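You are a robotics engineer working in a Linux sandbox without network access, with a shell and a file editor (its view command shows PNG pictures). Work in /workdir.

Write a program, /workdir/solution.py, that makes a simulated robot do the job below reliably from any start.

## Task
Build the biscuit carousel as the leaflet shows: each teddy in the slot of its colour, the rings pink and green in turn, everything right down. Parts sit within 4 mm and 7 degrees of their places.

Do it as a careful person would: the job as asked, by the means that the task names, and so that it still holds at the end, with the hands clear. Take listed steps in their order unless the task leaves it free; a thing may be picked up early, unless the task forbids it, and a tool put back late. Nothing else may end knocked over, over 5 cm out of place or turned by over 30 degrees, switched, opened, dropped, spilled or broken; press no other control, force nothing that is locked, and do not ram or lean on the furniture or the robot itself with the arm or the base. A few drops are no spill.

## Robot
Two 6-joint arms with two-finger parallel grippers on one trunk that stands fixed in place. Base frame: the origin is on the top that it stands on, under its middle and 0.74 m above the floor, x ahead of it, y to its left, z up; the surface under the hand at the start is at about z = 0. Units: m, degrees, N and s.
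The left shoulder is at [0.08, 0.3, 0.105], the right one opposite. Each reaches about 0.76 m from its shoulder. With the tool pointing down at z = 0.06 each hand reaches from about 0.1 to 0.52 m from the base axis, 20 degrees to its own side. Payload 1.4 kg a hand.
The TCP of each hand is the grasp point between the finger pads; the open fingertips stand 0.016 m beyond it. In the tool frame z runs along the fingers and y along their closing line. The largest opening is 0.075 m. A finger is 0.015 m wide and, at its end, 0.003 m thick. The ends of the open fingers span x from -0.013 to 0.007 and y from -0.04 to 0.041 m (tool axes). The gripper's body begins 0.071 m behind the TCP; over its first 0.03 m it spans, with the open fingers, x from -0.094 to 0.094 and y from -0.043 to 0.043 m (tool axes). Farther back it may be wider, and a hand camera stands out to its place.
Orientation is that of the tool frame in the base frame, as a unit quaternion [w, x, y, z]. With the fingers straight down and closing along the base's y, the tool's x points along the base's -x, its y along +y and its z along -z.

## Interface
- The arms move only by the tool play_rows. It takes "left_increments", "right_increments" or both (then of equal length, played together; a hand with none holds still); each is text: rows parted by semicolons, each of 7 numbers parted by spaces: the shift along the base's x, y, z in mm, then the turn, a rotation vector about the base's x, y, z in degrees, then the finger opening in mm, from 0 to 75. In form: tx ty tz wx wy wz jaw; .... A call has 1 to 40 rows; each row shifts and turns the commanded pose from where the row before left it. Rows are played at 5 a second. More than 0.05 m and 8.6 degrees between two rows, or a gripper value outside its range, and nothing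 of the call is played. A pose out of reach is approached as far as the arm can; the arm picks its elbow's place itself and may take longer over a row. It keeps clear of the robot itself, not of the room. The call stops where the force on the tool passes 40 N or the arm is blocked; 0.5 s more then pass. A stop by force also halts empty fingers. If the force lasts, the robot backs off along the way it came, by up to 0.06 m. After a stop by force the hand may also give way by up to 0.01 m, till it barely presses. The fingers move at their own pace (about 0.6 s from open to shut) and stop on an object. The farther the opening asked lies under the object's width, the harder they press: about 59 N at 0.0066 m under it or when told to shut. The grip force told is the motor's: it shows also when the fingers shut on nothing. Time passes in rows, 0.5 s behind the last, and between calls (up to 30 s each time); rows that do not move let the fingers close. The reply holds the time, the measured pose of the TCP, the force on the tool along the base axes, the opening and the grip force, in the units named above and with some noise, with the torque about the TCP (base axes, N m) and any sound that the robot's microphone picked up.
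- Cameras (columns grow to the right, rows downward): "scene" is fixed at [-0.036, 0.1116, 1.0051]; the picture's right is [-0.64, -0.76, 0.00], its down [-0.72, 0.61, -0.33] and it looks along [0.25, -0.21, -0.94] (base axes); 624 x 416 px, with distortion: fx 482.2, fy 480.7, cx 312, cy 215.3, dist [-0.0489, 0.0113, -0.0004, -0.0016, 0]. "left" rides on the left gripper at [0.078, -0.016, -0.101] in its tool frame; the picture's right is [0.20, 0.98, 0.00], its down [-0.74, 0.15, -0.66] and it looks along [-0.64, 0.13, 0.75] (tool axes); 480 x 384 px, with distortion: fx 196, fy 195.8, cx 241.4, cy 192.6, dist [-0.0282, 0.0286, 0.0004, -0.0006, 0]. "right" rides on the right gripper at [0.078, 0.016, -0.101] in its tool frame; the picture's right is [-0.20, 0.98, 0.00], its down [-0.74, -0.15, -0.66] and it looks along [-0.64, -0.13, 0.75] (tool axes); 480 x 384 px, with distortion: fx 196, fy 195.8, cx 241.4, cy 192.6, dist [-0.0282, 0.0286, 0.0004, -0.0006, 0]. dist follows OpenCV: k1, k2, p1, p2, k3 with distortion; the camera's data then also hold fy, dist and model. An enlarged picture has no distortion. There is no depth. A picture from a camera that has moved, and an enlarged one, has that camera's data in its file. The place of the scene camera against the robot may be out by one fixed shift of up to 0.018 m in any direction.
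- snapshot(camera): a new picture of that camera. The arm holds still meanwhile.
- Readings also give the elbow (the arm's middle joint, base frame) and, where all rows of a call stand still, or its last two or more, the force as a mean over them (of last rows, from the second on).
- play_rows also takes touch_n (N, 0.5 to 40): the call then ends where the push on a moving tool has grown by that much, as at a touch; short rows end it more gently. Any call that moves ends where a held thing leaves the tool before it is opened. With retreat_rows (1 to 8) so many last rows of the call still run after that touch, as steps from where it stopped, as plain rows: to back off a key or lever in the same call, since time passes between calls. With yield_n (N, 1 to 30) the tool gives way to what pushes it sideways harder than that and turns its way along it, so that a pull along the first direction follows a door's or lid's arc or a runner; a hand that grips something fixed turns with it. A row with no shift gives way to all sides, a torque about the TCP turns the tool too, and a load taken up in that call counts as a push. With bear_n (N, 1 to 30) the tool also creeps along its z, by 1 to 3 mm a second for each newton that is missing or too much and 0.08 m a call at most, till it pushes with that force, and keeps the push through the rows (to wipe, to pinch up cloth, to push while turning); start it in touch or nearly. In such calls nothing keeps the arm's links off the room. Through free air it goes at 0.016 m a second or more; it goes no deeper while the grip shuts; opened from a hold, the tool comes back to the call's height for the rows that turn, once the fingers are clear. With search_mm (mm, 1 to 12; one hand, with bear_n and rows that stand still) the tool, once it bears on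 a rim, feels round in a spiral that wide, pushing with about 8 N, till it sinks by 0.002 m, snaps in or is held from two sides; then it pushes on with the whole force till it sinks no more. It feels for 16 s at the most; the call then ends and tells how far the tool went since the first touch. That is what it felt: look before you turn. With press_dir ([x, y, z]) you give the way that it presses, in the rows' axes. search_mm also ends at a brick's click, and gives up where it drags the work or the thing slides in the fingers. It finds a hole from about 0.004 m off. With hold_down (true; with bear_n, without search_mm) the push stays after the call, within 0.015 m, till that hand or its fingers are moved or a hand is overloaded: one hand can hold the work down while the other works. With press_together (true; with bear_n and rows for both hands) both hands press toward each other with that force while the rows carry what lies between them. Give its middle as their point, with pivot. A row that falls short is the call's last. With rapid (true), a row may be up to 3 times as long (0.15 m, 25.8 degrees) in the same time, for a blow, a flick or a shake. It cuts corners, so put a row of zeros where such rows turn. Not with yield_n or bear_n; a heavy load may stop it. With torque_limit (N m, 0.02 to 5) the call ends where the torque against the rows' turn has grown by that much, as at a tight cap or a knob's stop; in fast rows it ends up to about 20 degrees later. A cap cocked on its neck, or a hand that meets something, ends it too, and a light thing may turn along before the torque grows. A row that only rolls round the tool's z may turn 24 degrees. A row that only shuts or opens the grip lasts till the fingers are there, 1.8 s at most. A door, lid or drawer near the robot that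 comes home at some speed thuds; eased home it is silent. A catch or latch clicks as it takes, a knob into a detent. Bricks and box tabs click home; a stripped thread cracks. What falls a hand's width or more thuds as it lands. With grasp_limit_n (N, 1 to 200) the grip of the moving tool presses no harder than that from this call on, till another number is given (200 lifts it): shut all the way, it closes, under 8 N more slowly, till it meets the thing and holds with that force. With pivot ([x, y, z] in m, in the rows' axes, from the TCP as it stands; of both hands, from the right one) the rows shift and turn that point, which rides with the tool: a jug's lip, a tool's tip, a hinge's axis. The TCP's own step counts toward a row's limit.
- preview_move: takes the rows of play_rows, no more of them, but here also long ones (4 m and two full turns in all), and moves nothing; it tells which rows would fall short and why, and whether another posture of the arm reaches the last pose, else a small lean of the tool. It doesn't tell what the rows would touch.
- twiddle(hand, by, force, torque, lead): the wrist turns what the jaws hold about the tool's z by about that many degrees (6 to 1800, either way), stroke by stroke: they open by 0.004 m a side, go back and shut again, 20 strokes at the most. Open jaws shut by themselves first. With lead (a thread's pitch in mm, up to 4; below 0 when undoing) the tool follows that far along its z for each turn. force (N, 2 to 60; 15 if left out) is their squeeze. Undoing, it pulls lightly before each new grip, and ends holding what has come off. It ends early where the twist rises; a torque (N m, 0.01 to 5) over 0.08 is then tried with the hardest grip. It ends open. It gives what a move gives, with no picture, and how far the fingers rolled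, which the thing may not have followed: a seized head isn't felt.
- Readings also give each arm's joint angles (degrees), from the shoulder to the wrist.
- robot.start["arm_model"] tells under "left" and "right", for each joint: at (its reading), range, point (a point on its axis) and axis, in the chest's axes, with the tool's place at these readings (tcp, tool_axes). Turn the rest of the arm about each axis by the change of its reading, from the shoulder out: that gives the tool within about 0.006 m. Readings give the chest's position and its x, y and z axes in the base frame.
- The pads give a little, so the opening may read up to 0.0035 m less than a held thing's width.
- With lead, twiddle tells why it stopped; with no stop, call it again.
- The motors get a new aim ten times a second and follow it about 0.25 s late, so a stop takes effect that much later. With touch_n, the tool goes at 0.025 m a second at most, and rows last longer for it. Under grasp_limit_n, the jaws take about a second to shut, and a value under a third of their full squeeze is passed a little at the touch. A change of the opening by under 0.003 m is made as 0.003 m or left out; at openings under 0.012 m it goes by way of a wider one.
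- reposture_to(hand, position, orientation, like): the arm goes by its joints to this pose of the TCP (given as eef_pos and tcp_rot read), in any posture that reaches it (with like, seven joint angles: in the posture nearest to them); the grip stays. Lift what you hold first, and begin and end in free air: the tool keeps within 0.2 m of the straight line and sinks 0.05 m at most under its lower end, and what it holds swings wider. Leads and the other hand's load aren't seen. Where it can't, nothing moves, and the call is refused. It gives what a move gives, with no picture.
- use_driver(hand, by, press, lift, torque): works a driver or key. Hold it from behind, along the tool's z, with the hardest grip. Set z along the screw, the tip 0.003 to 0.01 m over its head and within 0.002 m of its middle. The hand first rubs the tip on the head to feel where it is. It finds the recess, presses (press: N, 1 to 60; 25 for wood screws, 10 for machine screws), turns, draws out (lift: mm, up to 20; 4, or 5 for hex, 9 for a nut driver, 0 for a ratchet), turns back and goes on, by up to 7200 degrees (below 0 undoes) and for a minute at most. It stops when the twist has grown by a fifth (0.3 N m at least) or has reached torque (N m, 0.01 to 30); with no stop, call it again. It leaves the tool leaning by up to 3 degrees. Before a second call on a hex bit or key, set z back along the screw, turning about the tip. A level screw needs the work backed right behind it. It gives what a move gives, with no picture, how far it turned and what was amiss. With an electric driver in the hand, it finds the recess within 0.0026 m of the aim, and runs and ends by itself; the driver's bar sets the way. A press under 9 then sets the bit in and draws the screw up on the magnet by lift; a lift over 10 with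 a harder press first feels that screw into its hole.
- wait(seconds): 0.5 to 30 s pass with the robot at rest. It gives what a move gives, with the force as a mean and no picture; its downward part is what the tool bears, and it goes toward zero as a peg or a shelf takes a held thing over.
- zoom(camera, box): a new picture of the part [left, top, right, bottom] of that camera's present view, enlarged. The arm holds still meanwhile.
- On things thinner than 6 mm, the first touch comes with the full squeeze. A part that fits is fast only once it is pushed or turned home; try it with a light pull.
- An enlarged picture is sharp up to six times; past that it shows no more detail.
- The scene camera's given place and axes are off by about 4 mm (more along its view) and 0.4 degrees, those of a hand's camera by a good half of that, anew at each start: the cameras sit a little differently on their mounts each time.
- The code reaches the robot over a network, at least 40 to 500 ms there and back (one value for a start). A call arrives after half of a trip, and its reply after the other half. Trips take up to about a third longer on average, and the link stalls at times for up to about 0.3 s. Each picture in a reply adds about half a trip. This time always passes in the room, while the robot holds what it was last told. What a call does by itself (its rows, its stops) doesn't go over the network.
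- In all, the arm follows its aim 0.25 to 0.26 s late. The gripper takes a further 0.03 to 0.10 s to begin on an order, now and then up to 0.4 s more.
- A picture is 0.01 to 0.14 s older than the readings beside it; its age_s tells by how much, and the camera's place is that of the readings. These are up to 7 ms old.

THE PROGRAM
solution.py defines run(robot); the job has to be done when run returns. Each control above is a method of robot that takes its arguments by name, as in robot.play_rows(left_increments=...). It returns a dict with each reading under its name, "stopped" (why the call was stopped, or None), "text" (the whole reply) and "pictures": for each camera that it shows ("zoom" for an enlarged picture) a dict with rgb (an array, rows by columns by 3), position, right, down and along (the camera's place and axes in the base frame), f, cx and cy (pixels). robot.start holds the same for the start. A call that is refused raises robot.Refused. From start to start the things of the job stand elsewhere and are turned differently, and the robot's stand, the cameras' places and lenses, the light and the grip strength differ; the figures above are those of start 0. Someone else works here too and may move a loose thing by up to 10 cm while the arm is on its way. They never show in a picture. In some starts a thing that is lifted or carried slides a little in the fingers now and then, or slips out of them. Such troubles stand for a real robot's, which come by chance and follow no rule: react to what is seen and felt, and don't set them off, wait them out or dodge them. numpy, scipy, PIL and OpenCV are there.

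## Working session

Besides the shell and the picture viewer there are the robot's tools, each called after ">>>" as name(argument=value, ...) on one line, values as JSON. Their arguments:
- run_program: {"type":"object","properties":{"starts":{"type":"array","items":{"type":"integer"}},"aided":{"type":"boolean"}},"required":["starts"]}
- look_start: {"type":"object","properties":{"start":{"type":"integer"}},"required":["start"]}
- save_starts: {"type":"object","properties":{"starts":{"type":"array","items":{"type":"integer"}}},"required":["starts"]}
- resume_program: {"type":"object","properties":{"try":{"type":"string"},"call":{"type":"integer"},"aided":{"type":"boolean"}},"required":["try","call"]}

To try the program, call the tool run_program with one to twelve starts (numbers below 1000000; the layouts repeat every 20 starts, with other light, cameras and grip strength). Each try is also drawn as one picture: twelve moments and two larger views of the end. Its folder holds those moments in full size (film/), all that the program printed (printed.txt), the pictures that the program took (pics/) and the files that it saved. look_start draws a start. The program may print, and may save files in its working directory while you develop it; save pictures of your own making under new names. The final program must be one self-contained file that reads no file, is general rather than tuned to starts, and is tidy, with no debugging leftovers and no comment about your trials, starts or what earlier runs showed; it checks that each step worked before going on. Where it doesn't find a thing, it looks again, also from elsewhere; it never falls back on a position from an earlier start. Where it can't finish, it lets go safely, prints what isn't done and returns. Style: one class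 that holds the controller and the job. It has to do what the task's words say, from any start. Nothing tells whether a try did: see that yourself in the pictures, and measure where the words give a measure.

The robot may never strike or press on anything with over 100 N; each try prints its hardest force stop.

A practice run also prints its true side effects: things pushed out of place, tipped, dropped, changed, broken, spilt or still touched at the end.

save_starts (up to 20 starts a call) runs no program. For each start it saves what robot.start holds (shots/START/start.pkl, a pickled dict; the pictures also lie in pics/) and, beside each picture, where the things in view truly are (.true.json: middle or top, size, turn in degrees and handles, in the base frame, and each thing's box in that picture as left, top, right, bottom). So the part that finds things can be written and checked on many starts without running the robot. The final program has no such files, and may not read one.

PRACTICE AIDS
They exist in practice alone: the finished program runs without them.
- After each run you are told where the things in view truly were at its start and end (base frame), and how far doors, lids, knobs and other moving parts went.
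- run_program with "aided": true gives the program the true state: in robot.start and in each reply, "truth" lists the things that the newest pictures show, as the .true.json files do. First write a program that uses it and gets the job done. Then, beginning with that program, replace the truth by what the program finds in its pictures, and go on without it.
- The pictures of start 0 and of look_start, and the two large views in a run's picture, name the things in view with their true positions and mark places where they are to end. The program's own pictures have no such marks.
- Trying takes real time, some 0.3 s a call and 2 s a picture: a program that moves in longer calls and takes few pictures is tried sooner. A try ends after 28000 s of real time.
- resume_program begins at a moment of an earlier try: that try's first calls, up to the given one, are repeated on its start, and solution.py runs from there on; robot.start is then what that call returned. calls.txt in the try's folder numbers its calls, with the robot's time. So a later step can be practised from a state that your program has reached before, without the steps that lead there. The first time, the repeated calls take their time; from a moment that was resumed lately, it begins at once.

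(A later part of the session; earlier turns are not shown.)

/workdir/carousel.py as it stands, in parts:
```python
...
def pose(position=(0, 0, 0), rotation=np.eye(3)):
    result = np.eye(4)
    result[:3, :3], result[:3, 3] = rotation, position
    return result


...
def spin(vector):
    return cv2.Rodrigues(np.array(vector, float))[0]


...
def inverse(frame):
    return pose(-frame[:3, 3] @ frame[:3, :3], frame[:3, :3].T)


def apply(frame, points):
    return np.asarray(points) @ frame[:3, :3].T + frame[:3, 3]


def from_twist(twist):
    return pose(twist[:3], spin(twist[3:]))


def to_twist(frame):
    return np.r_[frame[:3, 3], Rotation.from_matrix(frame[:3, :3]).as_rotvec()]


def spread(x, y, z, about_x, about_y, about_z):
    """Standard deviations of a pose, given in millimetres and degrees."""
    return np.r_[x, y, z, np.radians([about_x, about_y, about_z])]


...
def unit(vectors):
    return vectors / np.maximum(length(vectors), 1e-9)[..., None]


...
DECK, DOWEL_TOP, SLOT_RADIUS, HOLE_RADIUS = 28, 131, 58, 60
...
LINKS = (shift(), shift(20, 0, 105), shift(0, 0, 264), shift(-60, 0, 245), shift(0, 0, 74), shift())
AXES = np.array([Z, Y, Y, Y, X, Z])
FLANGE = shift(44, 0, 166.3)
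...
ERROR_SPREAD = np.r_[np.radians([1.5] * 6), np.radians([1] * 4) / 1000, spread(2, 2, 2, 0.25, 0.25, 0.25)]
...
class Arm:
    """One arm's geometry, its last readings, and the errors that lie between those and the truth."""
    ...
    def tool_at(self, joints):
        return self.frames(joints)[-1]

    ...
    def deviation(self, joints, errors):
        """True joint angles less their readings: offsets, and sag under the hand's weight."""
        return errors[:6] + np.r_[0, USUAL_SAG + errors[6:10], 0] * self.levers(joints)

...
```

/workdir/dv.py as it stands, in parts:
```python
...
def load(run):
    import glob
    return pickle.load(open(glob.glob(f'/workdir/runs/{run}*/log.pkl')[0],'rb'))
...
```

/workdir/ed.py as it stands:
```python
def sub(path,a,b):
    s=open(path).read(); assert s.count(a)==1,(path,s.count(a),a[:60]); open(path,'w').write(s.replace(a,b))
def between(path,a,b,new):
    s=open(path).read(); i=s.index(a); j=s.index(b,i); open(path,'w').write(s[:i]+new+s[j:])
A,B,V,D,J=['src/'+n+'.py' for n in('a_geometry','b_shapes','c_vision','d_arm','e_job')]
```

>>> run_program(starts=[1,0], aided=true)

```text
start 1: the program ran to its end; ended at 672 s after 215 calls; force stops 0; side effects: none; picture: runs/027_start1/film.png
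truly, at the start (base frame, m): carousel base middle [0.368, -0.104, 0.065], turned -92.0 degrees; carousel teddy middle [0.401, 0.125, 0.042], turned -90.0 degrees; striped sugar pole middle [0.466, 0.251, 0.067], turned -90.0 degrees; meringue middle [0.268, -0.263, 0.017], turned -94.0 degrees; carousel teddy middle [0.401, 0.245, 0.042], turned -90.0 degrees; striped sugar pole middle [0.466, 0.203, 0.067], turned -90.0 degrees; meringue middle [0.264, -0.313, 0.017], turned -94.0 degrees; carousel teddy middle [0.401, 0.065, 0.042], turned -90.0 degrees; striped sugar pole middle [0.466, 0.155, 0.067], turned -90.0 degrees; carousel teddy middle [0.401, 0.185, 0.042], turned -90.0 degrees; striped sugar pole middle [0.466, 0.107, 0.067], turned -90.0 degrees; ring biscuit middle [0.295, 0.272, 0.016], turned 142.0 degrees; ring biscuit middle [0.331, 0.155, 0.016], turned -90.0 degrees; ring biscuit middle [0.331, 0.073, 0.016], turned -90.0 degrees; ring biscuit middle [0.174, 0.253, 0.008], turned 7.0 degrees; ring biscuit middle [0.241, 0.1, 0.016], turned -99.0 degrees
truly, at the end (base frame, m): carousel base middle [0.368, -0.104, 0.065], turned -92.0 degrees; carousel teddy middle [0.401, 0.125, 0.042], turned -90.0 degrees; striped sugar pole middle [0.466, 0.251, 0.067], turned -90.0 degrees; carousel teddy middle [0.401, 0.245, 0.042], turned -90.0 degrees; striped sugar pole middle [0.466, 0.203, 0.067], turned -90.0 degrees; carousel teddy middle [0.401, 0.065, 0.042], turned -90.0 degrees; striped sugar pole middle [0.466, 0.155, 0.067], turned -90.0 degrees; meringue middle [0.26, -0.363, 0.017], turned -94.0 degrees; carousel teddy middle [0.401, 0.185, 0.042], turned -90.0 degrees; striped sugar pole middle [0.466, 0.107, 0.067], turned -90.0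 degrees; meringue middle [0.256, -0.413, 0.017], turned -94.0 degrees; ring biscuit middle [0.295, 0.272, 0.016], turned 142.0 degrees; ring biscuit middle [0.331, 0.155, 0.016], turned -90.0 degrees; ring biscuit middle [0.331, 0.073, 0.016], turned -90.0 degrees; ring biscuit middle [0.174, 0.253, 0.008], turned 7.0 degrees; ring biscuit middle [0.241, 0.1, 0.016], turned -99.0 degrees
84
[215 t671] real 525 s

start 0: the program ran to its end; ended at 588 s after 212 calls; force stops 0; side effects: none; picture: runs/027_start0/film.png
truly, at the start (base frame, m): carousel base middle [0.342, -0.109, 0.065], turned -89.0 degrees; carousel teddy middle [0.351, 0.125, 0.042], turned -90.0 degrees; striped sugar pole middle [0.419, 0.248, 0.067], turned -90.0 degrees; meringue middle [0.22, -0.274, 0.017], turned -89.0 degrees; carousel teddy middle [0.351, 0.245, 0.042], turned -90.0 degrees; striped sugar pole middle [0.416, 0.203, 0.067], turned -90.0 degrees; meringue middle [0.221, -0.324, 0.017], turned -89.0 degrees; carousel teddy middle [0.351, 0.065, 0.042], turned -90.0 degrees; striped sugar pole middle [0.416, 0.155, 0.067], turned -90.0 degrees; meringue middle [0.222, -0.374, 0.017], turned -89.0 degrees; carousel teddy middle [0.351, 0.185, 0.042], turned -90.0 degrees; striped sugar pole middle [0.416, 0.107, 0.067], turned -90.0 degrees; ring biscuit middle [0.239, 0.288, 0.014], turned -178.0 degrees; ring biscuit middle [0.281, 0.155, 0.016], turned -90.0 degrees; ring biscuit middle [0.279, 0.061, 0.016], turned 14.0 degrees; ring biscuit middle [0.069, 0.151, 0.008], turned -159.0 degrees
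truly, at the end (base frame, m): carousel base middle [0.342, -0.109, 0.065], turned -89.0 degrees; carousel teddy middle [0.351, 0.125, 0.042], turned -90.0 degrees; striped sugar pole middle [0.419, 0.248, 0.067], turned -90.0 degrees; meringue middle [0.22, -0.274, 0.017], turned -89.0 degrees; carousel teddy middle [0.351, 0.245, 0.042], turned -90.0 degrees; striped sugar pole middle [0.416, 0.203, 0.067], turned -90.0 degrees; meringue middle [0.221, -0.324, 0.017], turned -89.0 degrees; carousel teddy middle [0.351, 0.065, 0.042], turned -90.0 degrees; striped sugar pole middle [0.416, 0.155, 0.067], turned -90.0 degrees; meringue middle [0.222, -0.374, 0.017], turned -89.0 degrees; carousel teddy middle [0.351, 0.185, 0.042], turned -90.0 degrees; striped sugar pole middle [0.416, 0.107, 0.067], turned -90.0 degrees; meringue middle [0.223, -0.424, 0.017], turned -89.0 degrees; ring biscuit middle [0.239, 0.288, 0.014], turned -178.0 degrees; ring biscuit middle [0.281, 0.155, 0.016], turned -90.0 degrees; ring biscuit middle [0.279, 0.061, 0.016], turned 14.0 degrees
84
[212 t588] real 481 s
```

```bash
cd /workdir; export OMP_NUM_THREADS=1 OPENBLAS_NUM_THREADS=1; cat > an12.py <<'E'
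import pickle,sys,numpy as np,dv
from carousel import *
np.set_printoptions(linewidth=200)
SP=np.r_[np.radians([1,1,1.2,2.5,2,3]),ERROR_SPREAD[6:]]
Q0=np.radians([0,25,74,50,0,0])
G=dict(foot=np.r_[10,10,10.],tilt=np.radians([1.5,1.5]),view=np.radians([1.]),gain=np.full(6,.03),quad=np.full(6,.03),links=np.full(12,4.),twist=np.radians(np.full(10,1.)),focal=np.array([.02]),back=np.radians(np.full(6,.3)),lead=np.full(6,1.),depth=np.array([5.]))
def cam(a,q,sl,E,y,lead):
    dq=a.deviation(q,E)+np.eye(6)[0]*sl
    if 'gain' in y: dq=dq+y['gain']*(q-Q0)
    if 'quad' in y: dq=dq+y['quad']*(q-Q0)**2
    if 'back' in y: dq=dq+y['back']*np.sign(lead)
    if 'lead' in y: dq=dq+y['lead']*lead
    F=pose(a.foot+y.get('foot',0))
    if 'tilt' in y: F=F@pose(rotation=spin(np.r_[y['tilt'],0]))
    for k in range(6):
        F=F@LINKS[k]
        if 'links' in y and 1<=k<=4: F=F@pose(y['links'][3*k-3:3*k])
        if 'twist' in y and k>=1: r=np.zeros(3); r[AXES[k]==0]=y['twist'][2*k-2:2*k]; F=F@pose(rotation=spin(r))
        F=F@pose(rotation=spin(AXES[k]*(q[k]+dq[k])))
    return F@FLANGE@a.mount@from_twist(E[10:])
def solve(start,S,true,groups,name,Gs=G):
    a=Arm(name,start); S=[s for s in S if s[0]==name]
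    W=[np.linalg.cholesky(np.linalg.inv(np.linalg.inv(s[5])+np.diag(spread(*[.4]*3,*[.08]*3)**2))).T for s in S]
    n=np.cumsum([16]+[len(Gs[g]) for g in groups])
    def un(x): return x[:16]*SP,{g:x[n[i]:n[i+1]]*Gs[g] for i,g in enumerate(groups)}
    def res(x,raw=False):
        E,y=un(x); m=[x]
        for s,w in zip(S,W):
            _,q,sl,ic,f=s[:5]; c=cam(a,q,sl,E,y,s[6] if len(s)>6 else None); T=true
            if 'focal' in y: ic=ic.copy(); ic[:3,3]+=apply(ic,(0,0,DECK))*(0,0,1)*y['focal'][0]
            if 'view' in y: p=apply(true,(0,0,DECK)); ax=unit(np.cross(Z,p-c[:3,3])); T=pose(p)@pose(rotation=spin(ax*y['view'][0]))@pose(-p)@true
            tw=to_twist(f@inverse(c@ic)@T@inverse(f)); m.append(np.r_[tw[:3],np.degrees(tw[3:])] if raw else w@tw)
        return m if raw else np.concatenate(m)
    r=least_squares(res,np.zeros(n[-1]),method='lm'); return round(2*r.cost),*un(r.x),np.array(res(r.x,True)[1:])
def fmt(y): return ' '.join('%s %s'%(g,(np.degrees(v) if g in('tilt','view','twist','back') else v*100 if g in('gain','quad','focal') else v).round(1)) for g,v in y.items())
if __name__=='__main__':
  for run in sys.argv[2:]:
    start,true,S=pickle.load(open(f'runs/{run}/big.pkl','rb'))
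    for name in('left','right'):
        for gs in sys.argv[1].split('/'):
            c,E,y,raw=solve(start,S,true,[g for g in gs.split(',') if g],name); print(run[4:],name[0],c,'rms',np.sqrt((raw**2).mean(0)).round(1),fmt(y),'|',np.degrees(E[:6]).round(1))
E
python3 an12.py "/foot/tilt/view/gain,quad/links/twist/back/lead" 027_start1 | sed 's/  */ /g' | cut -c1-190 > v/o1.txt & python3 an12.py "/foot/tilt/view/gain,quad/links/twist/back/lead" 027_start0 | sed 's/  */ /g' | cut -c1-190 > v/o0.txt; wait; cat v/o1.txt v/o0.txt
```

```text
start1 l 579 rms [0.7 0.6 0.8 0.1 0.2 0.2] | [-0. -0.3 -0.6 -0. -0.3 2.8]
start1 l 546 rms [0.7 0.6 0.8 0.1 0.2 0.1] foot [-2.1 -0.8 0.6] | [ 0.2 -0.1 -0.7 -0.1 -0.3 2.9]
start1 l 388 rms [0.6 0.6 0.7 0.1 0.1 0.1] tilt [-0. -0.6] | [ 0.1 0.2 -0.4 -0.2 -0.2 2.6]
start1 l 560 rms [0.7 0.5 0.8 0.2 0.2 0.2] view [0.2] | [-0. -0.1 -1.1 0.2 -0.3 2.8]
start1 l 406 rms [0.6 0.5 0.7 0.1 0.2 0.2] gain [ 0.2 -0.3 -0. -0.9 -0.3 -0.1] quad [-0.1 -0.7 -0. 1.1 0.6 -0. ] | [ 0.1 -0.2 -0.6 0.2 -0.4 2.8]
start1 l 463 rms [0.6 0.6 0.9 0.1 0.2 0.1] links [ 6. -0.5 1.9 -0.9 -0.5 0.7 -0.1 -0.5 -3.7 1.9 -0.5 0.8] | [ 0.1 -0.6 -0.4 -0.2 -0.4 2.8]
start1 l 497 rms [0.6 0.6 0.9 0.1 0.2 0.1] twist [-0.1 0.8 -0.1 -0.1 -0.1 0.1 -0.9 -0.2 -0.1 -0.3] | [-1. 0. -0.7 1.1 -0.4 2.9]
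start1 l 512 rms [0.6 0.5 0.8 0.1 0.2 0.2] back [-0. -0. -0.1 -0.1 0. -0.1] | [-0.1 -0.2 -0.5 -0.1 -0.3 2.7]
start1 l 506 rms [0.6 0.5 0.8 0.1 0.2 0.1] lead [-0.1 -0.1 -0.1 -0.1 0. -0.2] | [-0. -0.3 -0.6 -0.1 -0.2 2.7]
start1 r 4970 rms [2. 2.5 2.2 0.7 0.7 0.4] | [-1.5 4.3 -6.4 6.5 -0.3 -2.8]
start1 r 1491 rms [0.8 1.2 1.1 0.3 0.4 0.3] foot [18.9 3.4 -1.5] | [-0.6 -0.2 0.5 4.2 -0.3 -2.1]
start1 r 4946 rms [2. 2.5 2.2 0.7 0.7 0.4] tilt [0.2 0. ] | [-1.5 4.4 -6.4 6.5 -0.3 -2.8]
start1 r 4889 rms [1.9 2.5 2.2 0.7 0.7 0.4] view [0.4] | [-1.5 4.6 -7.2 6.9 -0.3 -2.8]
start1 r 4026 rms [1.9 2.6 2.2 0.6 0.7 0.4] gain [ 0.6 -4.2 3.7 0.4 0.9 -0.1] quad [-0.2 -1.8 -2. 2.5 0. 0.1] | [-1.5 1.5 -6.3 6. -0.3 -2.8]
start1 r 3020 rms [1.2 2.2 1.5 0.4 0.4 0.4] links [ 8.2 -0. 2.3 -2.1 -0. 8.9 -3.2 -0. 5.6 -3. -0. -1.4] | [-1.4 -0.3 0.4 4.7 -0.3 -2.8]
start1 r 4041 rms [1.5 2.5 1.7 0.6 0.5 0.3] twist [ 0. 0. 0.2 0.1 -0.4 -0.3 9.7 0.4 -0.1 -0.4] | [-1.6 1.1 -3.2 -3.1 -0.3 -2.8]
start1 r 4839 rms [1.9 2.5 2.2 0.7 0.7 0.4] back [-0.1 -0.1 -0. -0. 0. -0. ] | [-1.5 4.2 -6.3 6.5 -0.3 -2.8]
start1 r 4813 rms [2. 2.4 2.2 0.7 0.7 0.4] lead [-0.2 -0.4 -0.1 -0. 0.1 0. ] | [-1.5 4.1 -6.3 6.4 -0.3 -2.7]
start0 l 757 rms [0.7 0.6 0.9 0.2 0.3 0.2] | [-0.5 -0.3 -0.2 -0.3 -1.6 -2.9]
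start0 l 638 rms [0.8 0.7 0.9 0.2 0.2 0.1] foot [-4.9 1.1 2.4] | [-0.2 0.4 -0.8 -0.5 -1.6 -2.6]
start0 l 432 rms [0.7 0.6 0.8 0.1 0.1 0.1] tilt [-0.1 -0.8] | [-0.5 0.3 -0.1 -0.5 -1.5 -3.1]
start0 l 734 rms [0.7 0.6 0.9 0.2 0.3 0.2] view [0.2] | [-0.6 -0. -0.9 -0. -1.6 -2.9]
start0 l 534 rms [0.7 0.6 0.7 0.2 0.2 0.2] gain [ 0.2 -0.3 -0.4 -1.6 -0.2 -0.1] quad [-0.3 -0.5 -0.1 1.5 0.6 -0.1] | [-0.4 -0.3 -0.2 0.1 -1.7 -2.9]
start0 l 587 rms [0.7 0.7 1. 0.1 0.2 0.2] links [ 4.4 -0.6 2.7 1. -0.6 0.3 -0.7 -0.6 -3.1 4.7 -0.6 2.3] | [-0.4 -0.2 -0.7 -0.4 -1.7 -2.8]
start0 l 597 rms [0.7 0.7 1. 0.1 0.2 0.1] twist [ 0.2 0.3 -0.1 -0.1 -0.2 -0.2 -2.9 0. -0.4 -0.3] | [-0.9 0.6 -1.1 3. -1.5 -2.8]
start0 l 713 rms [0.7 0.7 0.9 0.2 0.3 0.2] back [-0. -0. -0. 0. -0. -0.1] | [-0.5 -0.3 -0.5 -0.3 -1.6 -2.9]
start0 l 712 rms [0.7 0.7 0.9 0.2 0.3 0.2] lead [-0. -0.1 -0. 0.1 -0.1 -0.1] | [-0.6 -0.3 -0.4 -0.4 -1.6 -2.9]
start0 r 976 rms [0.6 0.6 1. 0.3 0.4 0.2] | [ 0.7 -1. -0.2 -0.5 2.1 4.1]
start0 r 765 rms [0.6 0.7 0.9 0.2 0.3 0.1] foot [-4.6 1.4 1.4] | [ 0.1 -0.3 -1.2 -0.3 2.1 3.6]
start0 r 459 rms [0.6 0.5 0.9 0.1 0.2 0.1] tilt [ 0.1 -1.1] | [ 0.7 -0. -0.5 -0.4 2.1 4.2]
start0 r 841 rms [0.6 0.7 0.9 0.3 0.3 0.2] view [0.5] | [ 0.7 -0.6 -1.2 0. 2.1 4.1]
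start0 r 641 rms [0.6 0.6 0.7 0.3 0.3 0.2] gain [ 0.5 -3.7 -0.9 0.1 1.5 0. ] quad [ 0.2 -2.8 0.9 0.4 -0. 0. ] | [ 0.5 -1.3 0.9 -1.1 2.1 4.1]
start0 r 884 rms [0.7 0.7 0.9 0.2 0.3 0.2] links [-1.2 0.3 0.7 1.3 0.3 -2.1 -1.9 0.3 -1.1 2.1 0.3 1.3] | [ 0.6 -0.3 -1. -0.6 2.2 4. ]
start0 r 758 rms [0.7 0.6 0.9 0.2 0.3 0.2] twist [-0.4 0.3 0.1 0.1 -0.2 0.2 -2. -0.1 0.4 -0.5] | [-0.2 -0.5 -0.3 1.8 1.6 4.1]
start0 r 938 rms [0.6 0.6 0.9 0.3 0.4 0.2] back [ 0. -0. 0. 0. -0. 0.1] | [ 0.7 -1. -0.3 -0.5 2.1 4.1]
start0 r 909 rms [0.6 0.7 0.9 0.3 0.4 0.2] lead [ 0. -0.2 -0. 0.1 -0. 0.1] | [ 0.7 -1.1 -0.3 -0.5 2.1 4.1]
```

```bash
cd /workdir; export OMP_NUM_THREADS=1 OPENBLAS_NUM_THREADS=1; G="foot,tilt/foot,tilt,view,focal/foot,tilt,gain,quad/foot,tilt,links/foot,tilt,twist/foot,tilt,lead"; python3 an12.py $G 027_start1 | sed 's/  */ /g' | cut -c1-220 > v/o1.txt & python3 an12.py $G 027_start0 | sed 's/  */ /g' | cut -c1-220 > v/o0.txt; wait; cat v/o1.txt; grep -v "twist\|lead" v/o0.txt; python3 - <<'E'
import pickle,numpy as np
np.set_printoptions(precision=2,suppress=True,linewidth=170)
for run in('027_start1','027_start0'):
  start,true,S=pickle.load(open(f'runs/{run}/big.pkl','rb'))
  for n in('left','right'):
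    d=np.array([np.degrees(s[1])-(np.array(s[7])[[0,1,3,4,5,6]]-(0,0,0,0,90,0)) for s in S if s[0]==n]); print(run,n,d.mean(0),d.std(0))
E
```

```text
start1 l 336 rms [0.6 0.6 0.7 0.1 0.1 0.1] foot [ 4. 2.1 -0.3] tilt [ 0.1 -0.9] | [-0.4 0. -0. -0.3 -0.1 2. ]
start1 l 321 rms [0.6 0.5 0.7 0.1 0.1 0.1] foot [3.6 2.6 2.2] tilt [ 0.4 -0.7] view [0.3] focal [-0.3] | [-0.4 -0.1 -0. -0.4 -0.1 2.1]
start1 l 216 rms [0.5 0.4 0.6 0.1 0.1 0.1] foot [ 4. 1.1 -0.4] tilt [-0.1 -1. ] gain [-0.3 -0.4 -0. -0.8 -0.9 -0.1] quad [-0.2 -0.8 -0. 1. 0.4 0. ] | [-0.4 0.3 -0.2 -0.1 -0.1 2.2]
start1 l 320 rms [0.5 0.6 0.7 0.1 0.1 0.1] foot [3.3 2.5 0.3] tilt [ 0.1 -0.8] links [ 3.4 -0.1 0. -1. -0.1 0.1 0.2 -0.1 -1.9 -0.6 -0.1 0.7] | [-0.4 -0.4 -0.2 -0.2 -0.2 2.1]
start1 l 287 rms [0.5 0.5 0.7 0.1 0.1 0.1] foot [ 4.4 3. -1. ] tilt [ 0.4 -0.9] twist [-0.5 0.2 -0.2 -0.1 -0.2 0. 0.4 0.2 -0.1 -0.3] | [-0.9 -0.1 -0.1 -0.4 -0.5 1.9]
start1 l 258 rms [0.5 0.5 0.6 0.1 0.1 0.1] foot [ 4.2 1.9 -2. ] tilt [ 0.2 -0.9] lead [-0.2 -0.1 -0.1 -0.1 -0. -0.2] | [-0.4 0.1 -0.5 -0. -0.1 2. ]
start1 r 1003 rms [0.8 1.1 1.1 0.2 0.2 0.2] foot [22.2 2.8 -2.7] tilt [ 0.1 -1. ] | [-0.3 -0. 0.7 4.1 -0.3 -1.7]
start1 r 1003 rms [0.8 1.1 1.1 0.2 0.2 0.2] foot [22.2 2.8 -2.7] tilt [ 0.1 -1. ] view [-0.] focal [-0.] | [-0.3 -0. 0.7 4.1 -0.3 -1.7]
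start1 r 632 rms [0.6 1. 0.9 0.1 0.2 0.1] foot [23.4 2.9 -3.1] tilt [ 0.3 -1.4] gain [-0.1 -2.3 0.1 -3. -1.6 -0.1] quad [ 0.2 -2. -0.3 3.5 0.4 0. ] | [-0.3 0.3 -0.1 5.1 -0.4 -1.7]
start1 r 985 rms [0.7 1.1 1. 0.2 0.2 0.2] foot [22.7 3.2 -3.9] tilt [ 0.2 -1. ] links [-1.1 0.1 -0.7 -1.1 0.1 -1.3 -1. 0.1 -0. -1.8 0.1 -0.7] | [-0.4 0.1 0.6 4.2 -0.3 -1.8]
start1 r 862 rms [0.6 1. 1. 0.2 0.2 0.1] foot [21.8 2.5 -3.6] tilt [ 0.1 -0.8] twist [-0.2 0.9 0.1 -0.1 -0.3 0.2 0.9 0.1 -0. -0.4] | [-1.3 -0.4 0.7 3.7 -0.1 -1.8]
start1 r 742 rms [0.7 0.9 0.9 0.2 0.2 0.2] foot [23.1 2.8 -5.2] tilt [ 0.1 -1.1] lead [-0.5 -0.5 -0.2 -0. -0.2 -0.1] | [-0.3 -0. 0.2 4.6 -0.3 -1.7]
start0 l 373 rms [0.7 0.6 0.7 0.1 0.1 0.1] foot [2.5 4. 1.2] tilt [ 0.1 -1.1] | [-0.9 0.5 -0.1 -0.7 -1.4 -3.7]
start0 l 355 rms [0.7 0.6 0.7 0.1 0.1 0.1] foot [2.1 4.7 4.4] tilt [ 0.5 -0.8] view [0.4] focal [-0.] | [-0.9 0.4 -0.2 -0.7 -1.4 -3.6]
start0 l 255 rms [0.6 0.5 0.6 0.1 0.1 0.1] foot [2.3 3.4 1.8] tilt [-0.1 -1.1] gain [-0.3 -0.7 -0.1 -0.4 -0.9 -0.2] quad [-0.2 -0.9 0.3 0.5 0.4 0. ] | [-0.9 0.6 -0.2 -0.5 -1.5 -3.5]
start0 l 357 rms [0.6 0.7 0.7 0.1 0.1 0.1] foot [2.1 4.3 1.5] tilt [ 0.2 -1. ] links [ 2.9 0. 0.2 0.1 0. 0. 0.2 0. -0.9 0.1 0. 0.9] | [-0.9 -0.1 -0.1 -0.5 -1.5 -3.7]
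start0 r 439 rms [0.6 0.5 0.8 0.1 0.2 0.1] foot [-1.8 0.9 0.2] tilt [ 0.2 -1. ] | [ 0.4 0.2 -1. -0.3 2.1 4. ]
start0 r 435 rms [0.6 0.5 0.8 0.1 0.2 0.1] foot [-2. 0.7 0.2] tilt [ 0.2 -0.9] view [0.1] focal [0.4] | [ 0.4 0.3 -1.2 -0.2 2.1 4. ]
start0 r 263 rms [0.6 0.5 0.5 0.1 0.1 0.1] foot [-1.6 1.1 0.7] tilt [ 0.3 -1.1] gain [-0.2 -4.7 -1.5 -0.3 -0.5 -0. ] quad [ 0.1 -3.2 1.4 -0.1 0.1 0. ] | [ 0.4 -0.2 -0.3 -0.2 2. 3.9]
start0 r 422 rms [0.6 0.5 0.8 0.1 0.2 0.1] foot [-1.2 1.1 -0.9] tilt [ 0.2 -1. ] links [-1.7 -0.1 -0.1 1. -0.1 -1.4 -1.4 -0.1 -0.2 -2.3 -0.1 -0.2] | [ 0.5 -0.1 -0.6 -0.4 2. 4. ]
027_start1 left [-86.47  -0.09   0.17  -0.13  24.29  55.68] [ 37.65   0.14   0.17   0.17  41.77 115.61]
027_start1 right [ 0.09 -0.1   0.04  0.21  0.03  0.1 ] [0.37 0.09 0.12 0.14 0.22 0.32]
027_start0 left [-91.26  -0.11   0.2   -0.07  23.42  47.59] [ 37.71   0.1    0.1    0.09  40.11 105.89]
027_start0 right [ 0.06 -0.06 -0.    0.14  0.1   0.03] [0.39 0.15 0.14 0.14 0.28 0.36]
```

```bash
cd /workdir; export OMP_NUM_THREADS=1 OPENBLAS_NUM_THREADS=1; cat > an13.py <<'E'
from an12 import *
for run in ('027_start1','027_start0'):
    start,true,S=pickle.load(open(f'runs/{run}/big.pkl','rb'))
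    for name in('left','right'):
        c,E,y,raw=solve(start,S,true,['foot','tilt'],name); a=Arm(name,start); M=a.mount@from_twist(E[10:])
        D=[]
        for s in S:
            if s[0]!=name: continue
            T=true@inverse(s[3])@inverse(M); R=a.tool_at(s[1]); D.append(np.r_[T[:3,3]-R[:3,3],np.degrees(to_twist(T@inverse(R))[3:]),np.degrees(s[1])])
        D=np.array(D); print(run,name,'mean',D.mean(0)[:6].round(1),'std',D.std(0)[:6].round(1),'sag',(np.degrees(E[6:10]+USUAL_SAG)*1000).round(1),'mount',E[10:13].round(1))
        T=cam(a,a.joints,0,E,y,None)@inverse(M); print('   at start',(T[:3,3]-a.reading[:3,3]).round(1),np.degrees(to_twist(T@inverse(a.reading))[3:]).round(1))
        if run=='027_start1' and name=='right':
            for d,r in sorted(zip(D.tolist(),raw.tolist()),key=lambda d:d[0][9])[::2]: print(np.round(d[:6],1),np.round(d[6:]),np.round(r,1))
E
python3 an13.py | sed 's/  */ /g'
```

```text
027_start1 left mean [ 0.2 -0.4 -1.8 1.2 -1.7 -1.9] std [0.9 1.4 1.1 0.3 0.3 0.2] sag [1.6 1.5 0.9 3.8] mount [-0.5 0.4 -2.4]
 at start [2.2 1.6 0.1] [ 0.3 -0.3 -2.4]
027_start1 right mean [ 6.7 -6.1 -12.8 -3.1 2.9 1.2] std [5.6 7.5 3.8 2.6 1.5 0.2] sag [ 2.5 1.8 -1.1 5.3] mount [-1.3 0.4 -2.4]
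 at start [-1.4 0. -1.7] [0.5 5.2 1.4]
[ 7.9 -5.4 -18.2 -3.5 2.8 1. ] [ 35. -54. 126. 58. 1. -64.] [-1.1 2. 2.8 0.5 -0.1 0.2]
[ 8.6 -10.6 -17.1 -4.8 2.9 1.1] [ 45. -39. 117. 59. 14. -19.] [-0.9 0. -0.8 0.1 0.2 0.1]
[ 3.7 -2.2 -20.1 -2.2 4.3 1.3] [ 15. -47. 116. 64. 1. 53.] [-1.5 1.2 -0.9 0.1 0.2 0.2]
[ 12.9 -15. -12.6 -6.1 1.9 1.1] [ 63. -28. 110. 65. 33. 11.] [ 0.3 -0.5 -0.4 -0.1 0.2 0.2]
[ 2.7 3.8 -16.5 0.2 4.1 1.2] [ -9. -36. 109. 66. -22. 10.] [-0.1 0.2 -1.4 0. 0.1 -0.1]
[ 8.5 -10.8 -16.8 -4.5 2. 1.3] [ 51. -56. 123. 68. 25. 25.] [-1. 2.6 2.8 0.6 -0.3 0.4]
[ 10.1 -9.4 -16.4 -4.8 1.3 1.2] [ 59. -51. 113. 69. 17. -33.] [-2.5 3.3 1.8 0.7 -0. 0.3]
[ 6.6 -8.7 -16.1 -3.9 3.1 1.1] [ 39. -13. 94. 70. -5. -93.] [ 0. -0.2 -0.2 -0. -0. -0.1]
[ 4.9 -1.6 -18.4 -2. 3.9 0.9] [ 13. -42. 104. 72. -17. -54.] [-0.9 -1.1 -1.4 -0. 0.3 -0.3]
[ 18.1 -15.8 -7.2 -7. 0.4 0.9] [ 80. -21. 110. 72. 44. 6.] [ 1.1 -1. 0.1 -0.2 0.1 0.1]
[ 4.5 3.4 -17.8 -0.6 3.4 0.9] [ -5. -60. 120. 73. -26. 46.] [-0.3 -0.8 -0.6 -0.3 -0.2 -0.2]
[ 8.7 -11.7 -19.1 -5.6 2.5 1.4] [ 56. -39. 113. 74. 34. 101.] [-0.7 0.9 -1.6 -0.1 0.1 0.4]
[ 3.3 9.9 -7.7 2.1 3.4 1. ] [-28. -18. 101. 76. -39. -15.] [ 0.2 0.8 0.2 -0. 0.1 -0.2]
[ -0.5 -2.1 -10.4 -1.4 4.2 1.5] [ 14. -3. 94. 76. -10. 101.] [ 1.1 -0. -0.2 -0.1 -0.3 -0.1]
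[ 11.3 -13.3 -9.8 -5.7 2.2 1.5] [ 60. 6. 75. 79. 20. -32.] [ 0.2 -0.1 0.3 -0. -0. 0.1]
[ 8.1 -13.4 -8.7 -4.4 3.2 1.2] [ 46. 9. 74. 79. 14. -41.] [ 0.7 -0.4 0.5 0.2 -0.2 -0. ]
[ 0.8 -5.9 -9.7 -1.4 4.1 1.2] [ 13. 14. 64. 81. -14. 33.] [-0.1 -0.5 0.2 0.1 -0.3 0. ]
[ 0.8 -2.6 -10.7 -1.6 4. 1.4] [ 15. 7. 76. 82. -16. -100.] [ 0.5 -0.3 0.2 -0.1 -0.3 -0.2]
[ 4.3 12.3 -8.6 2.2 3. 0.9] [-31. -32. 114. 82. -45. -73.] [ 0.2 1.2 -0.6 -0.1 0.2 -0.2]
[ 2.9 7.4 -11.8 1.1 3.7 1. ] [-17. -16. 93. 83. -37. -97.] [ 0.3 0.5 -0.7 -0.1 0.2 -0.2]
[-0.4 0.8 -5.8 -0.1 4.4 1.4] [ 1. 20. 64. 83. -20. -3.] [ 0.3 0.1 0.4 -0.1 -0.2 -0.1]
027_start0 left mean [-1.9 -0.4 -1.2 0.2 0.5 2.6] std [1.4 1.6 0.8 0.8 0.9 0.3] sag [1.4 1.4 0.5 4.1] mount [ 1.3 3.4 -2.8]
 at start [ 2.7 -0.3 0.4] [ 1.6 -0.6 2.7]
027_start0 right mean [-2.6 -1.6 0.4 0.1 -0.1 -3.8] std [2. 2.2 1.4 0.9 1.4 0.4] sag [ 3.2 3.8 -0.1 3.4] mount [0.2 0.7 0.3]
 at start [-1.9 -0.1 -1.8] [-1.9 0. -3.5]
```

```bash
cd /workdir; export OMP_NUM_THREADS=1 OPENBLAS_NUM_THREADS=1; python3 - <<'E'
from ed import *
sub('an12.py',"def cam(a,q,sl,E,y,lead):\n","def cam(a,q,sl,E,y,lead):\n    if 'pre' in y: q=a.solve(pose(y['pre'])@a.tool_at(q))\n    if 'pret' in y: q=a.solve(pose(a.foot)@pose(rotation=spin(np.r_[y['pret'],0]))@pose(-a.foot)@a.tool_at(q))\n")
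sub('an12.py',"G=dict(","G=dict(pre=np.r_[15,15,15.],pret=np.radians([1.5,1.5]),tool=np.radians([2,2,2.]),world=np.radians([2,2,2.]),")
sub('an12.py',"    return F@FLANGE@a.mount","    F=F@FLANGE\n    if 'tool' in y: F=F@pose(rotation=spin(y['tool']))\n    if 'world' in y: F=pose(F[:3,3],spin(y['world'])@F[:3,:3])\n    return F@a.mount")
sub('an12.py',"in('tilt',","in('pret','tool','world','tilt',")
sub('an12.py',"SP=np.r_[np.radians([1,1,1.2,2.5,2,3]),ERROR_SPREAD[6:]]","SP=np.r_[np.radians([1,1,1.2,2.5,2,3]),3*ERROR_SPREAD[6:10],ERROR_SPREAD[10:]]")
sub('an12.py',"'|',np.degrees(E[:6]).round(1))","'|',np.degrees(E[:6]).round(1),(np.degrees(E[6:10]+USUAL_SAG)*1000).round(1))")
E
G="foot,tilt/pre,tilt/pre,pret/foot,world/foot,tilt,tool/foot,tilt,world/pre,foot,tilt"; python3 an12.py $G 027_start1 | sed 's/  */ /g' | cut -c1-220 > v/o1.txt & python3 an12.py $G 027_start0 | sed 's/  */ /g' | cut -c1-220 > v/o0.txt; wait; cat v/o1.txt;  grep "t0 r" v/o0.txt
```

```text
start1 l 322 rms [0.6 0.6 0.7 0.1 0.1 0.1] foot [ 4.3 1.4 -0.5] tilt [-0. -1.] | [-0.4 0. -0.2 -0.2 -0.1 2.1] [1.7 1.9 0.9 7.5]
start1 l 320 rms [0.6 0.6 0.7 0.1 0.1 0.1] pre [ 4.4 1.6 -0.4] tilt [-0. -1.] | [-0.4 0. -0.2 -0.2 -0.1 2.1] [1.7 1.9 0.9 7.7]
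start1 l 323 rms [0.6 0.6 0.7 0.1 0.1 0.1] pre [ 4.4 1.5 -0.7] pret [ 0. -1.] | [-0.3 0. -0.2 -0.2 -0.1 2.1] [1.7 1.9 0.7 7.2]
start1 l 391 rms [0.6 0.6 0.8 0.1 0.1 0.1] foot [ 1.2 0.2 -0.4] world [ 0.2 -0.8 0.2] | [-0.3 0.1 -0.7 0.3 0.1 2.3] [ 1.1 2.2 -1.7 4.7]
start1 l 322 rms [0.6 0.6 0.7 0.1 0.1 0.1] foot [ 4.3 1.4 -0.5] tilt [-0. -1.] tool [0. 0. 0.8] | [-0.4 0. -0.2 -0.2 -0.1 1.3] [1.7 1.9 0.8 7.5]
start1 l 301 rms [0.5 0.5 0.7 0.1 0.1 0.1] foot [ 4.9 0.9 -1.3] tilt [-0.5 -1.2] world [0.5 0.3 0.2] | [-0.5 0. 0. -0.5 -0.1 2.1] [2.1 2.1 0.6 5.6]
start1 l 313 rms [0.5 0.6 0.7 0.1 0.1 0.1] pre [ 3.5 22.4 -7.3] foot [ 0.6 -20.8 6.4] tilt [-0. -1.1] | [-0.4 0.2 -0.4 -0.1 -0.1 2.1] [1.6 2.3 1. 8.2]
start1 r 951 rms [0.8 1.1 1.1 0.2 0.2 0.2] foot [22.9 3. -4.4] tilt [ 0.2 -1.2] | [-0.3 0.2 -0.8 4.9 -0.3 -1.7] [ 2.5 4.6 -2.5 12.6]
start1 r 1643 rms [1.2 0.9 1.7 0.2 0.3 0.2] pre [19.9 5.5 -1.2] tilt [ 0.9 -1.9] | [-0.8 1.1 -3.3 5.5 -0.2 -2.3] [ 3.3 9. 1.5 15.2]
start1 r 1119 rms [0.8 0.8 1.4 0.2 0.2 0.2] pre [22.3 5.1 -5. ] pret [ 0.6 -1.8] | [-0.6 0.7 -2.6 5.7 -0.2 -2. ] [ 3.1 7.4 -1.2 16.1]
start1 r 1049 rms [0.8 1.1 1.2 0.2 0.2 0.2] foot [19.7 3. -0.9] world [-0. -1. 0.3] | [-0.5 -0. 0.2 4.6 -0.4 -1.5] [ 1.4 3. -3. 8.1]
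start1 r 950 rms [0.8 1.1 1.1 0.2 0.2 0.2] foot [22.9 3. -4.4] tilt [ 0.2 -1.2] tool [-0.1 -0.2 -0. ] | [-0.3 0.2 -0.8 4.9 -0.3 -1.7] [ 2.4 4.6 -2.4 12.6]
start1 r 902 rms [0.7 1. 1.1 0.2 0.2 0.2] foot [23.8 3.8 -6.3] tilt [ 0.4 -1.7] world [-0.3 0.4 0.3] | [-0.5 0.4 -1.4 5. -0.4 -1.5] [ 2.7 5.9 -3.3 11.9]
start1 r 912 rms [0.7 1. 1.1 0.2 0.2 0.2] pre [ 3.4 0.2 -27. ] foot [19.5 3.2 21.5] tilt [ 0.3 -1.4] | [-0.3 0.5 -1.9 5.3 -0.3 -1.8] [ 2.5 6.9 -3.6 14.1]
start0 r 405 rms [0.6 0.5 0.8 0.1 0.1 0.1] foot [-1.6 1.1 -1.5] tilt [ 0.3 -1.1] | [ 0.4 0.5 -2.5 0.4 2.1 3.9] [ 2.7 6.7 -2.7 7.2]
start0 r 362 rms [0.6 0.5 0.7 0.1 0.1 0.1] pre [-3.1 1.2 -1.6] tilt [ 0.3 -0.9] | [ 0.2 0.8 -2.8 0.5 2.1 3.8] [ 1.9 6.8 -2.8 5.2]
start0 r 297 rms [0.5 0.4 0.7 0.1 0.1 0.1] pre [-2. 0.8 -2.4] pret [ 0.2 -1. ] | [ 0.3 0.8 -2.6 0.6 2. 3.9] [ 1.9 5.8 -2.2 5.9]
start0 r 500 rms [0.7 0.6 0.9 0.1 0.2 0.1] foot [-4.7 1. -0.1] world [ 0.2 -0.8 0.1] | [ 0.2 0.5 -2.7 0.7 2. 3.8] [ 1.6 6.7 -4.2 4.3]
start0 r 405 rms [0.6 0.5 0.8 0.1 0.1 0.1] foot [-1.6 1.1 -1.5] tilt [ 0.3 -1.1] tool [-0. -0. 0.8] | [ 0.4 0.5 -2.5 0.4 2.1 3.1] [ 2.7 6.7 -2.7 7.3]
start0 r 386 rms [0.6 0.5 0.8 0.1 0.1 0.1] foot [-0.6 0.4 -1.9] tilt [ 0.2 -1.5] world [0.2 0.5 0. ] | [ 0.4 0.5 -2.3 0.2 2.2 3.9] [ 2.9 6.5 -2.2 6.4]
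start0 r 251 rms [0.6 0.4 0.5 0.1 0.1 0.1] pre [-15.2 8.5 -5.2] foot [13.7 -8. 0.4] tilt [ 0.1 -0.9] | [ 0.3 0.9 -2.6 1. 2. 4. ] [ 0.9 4.5 -2.9 1.9]
```

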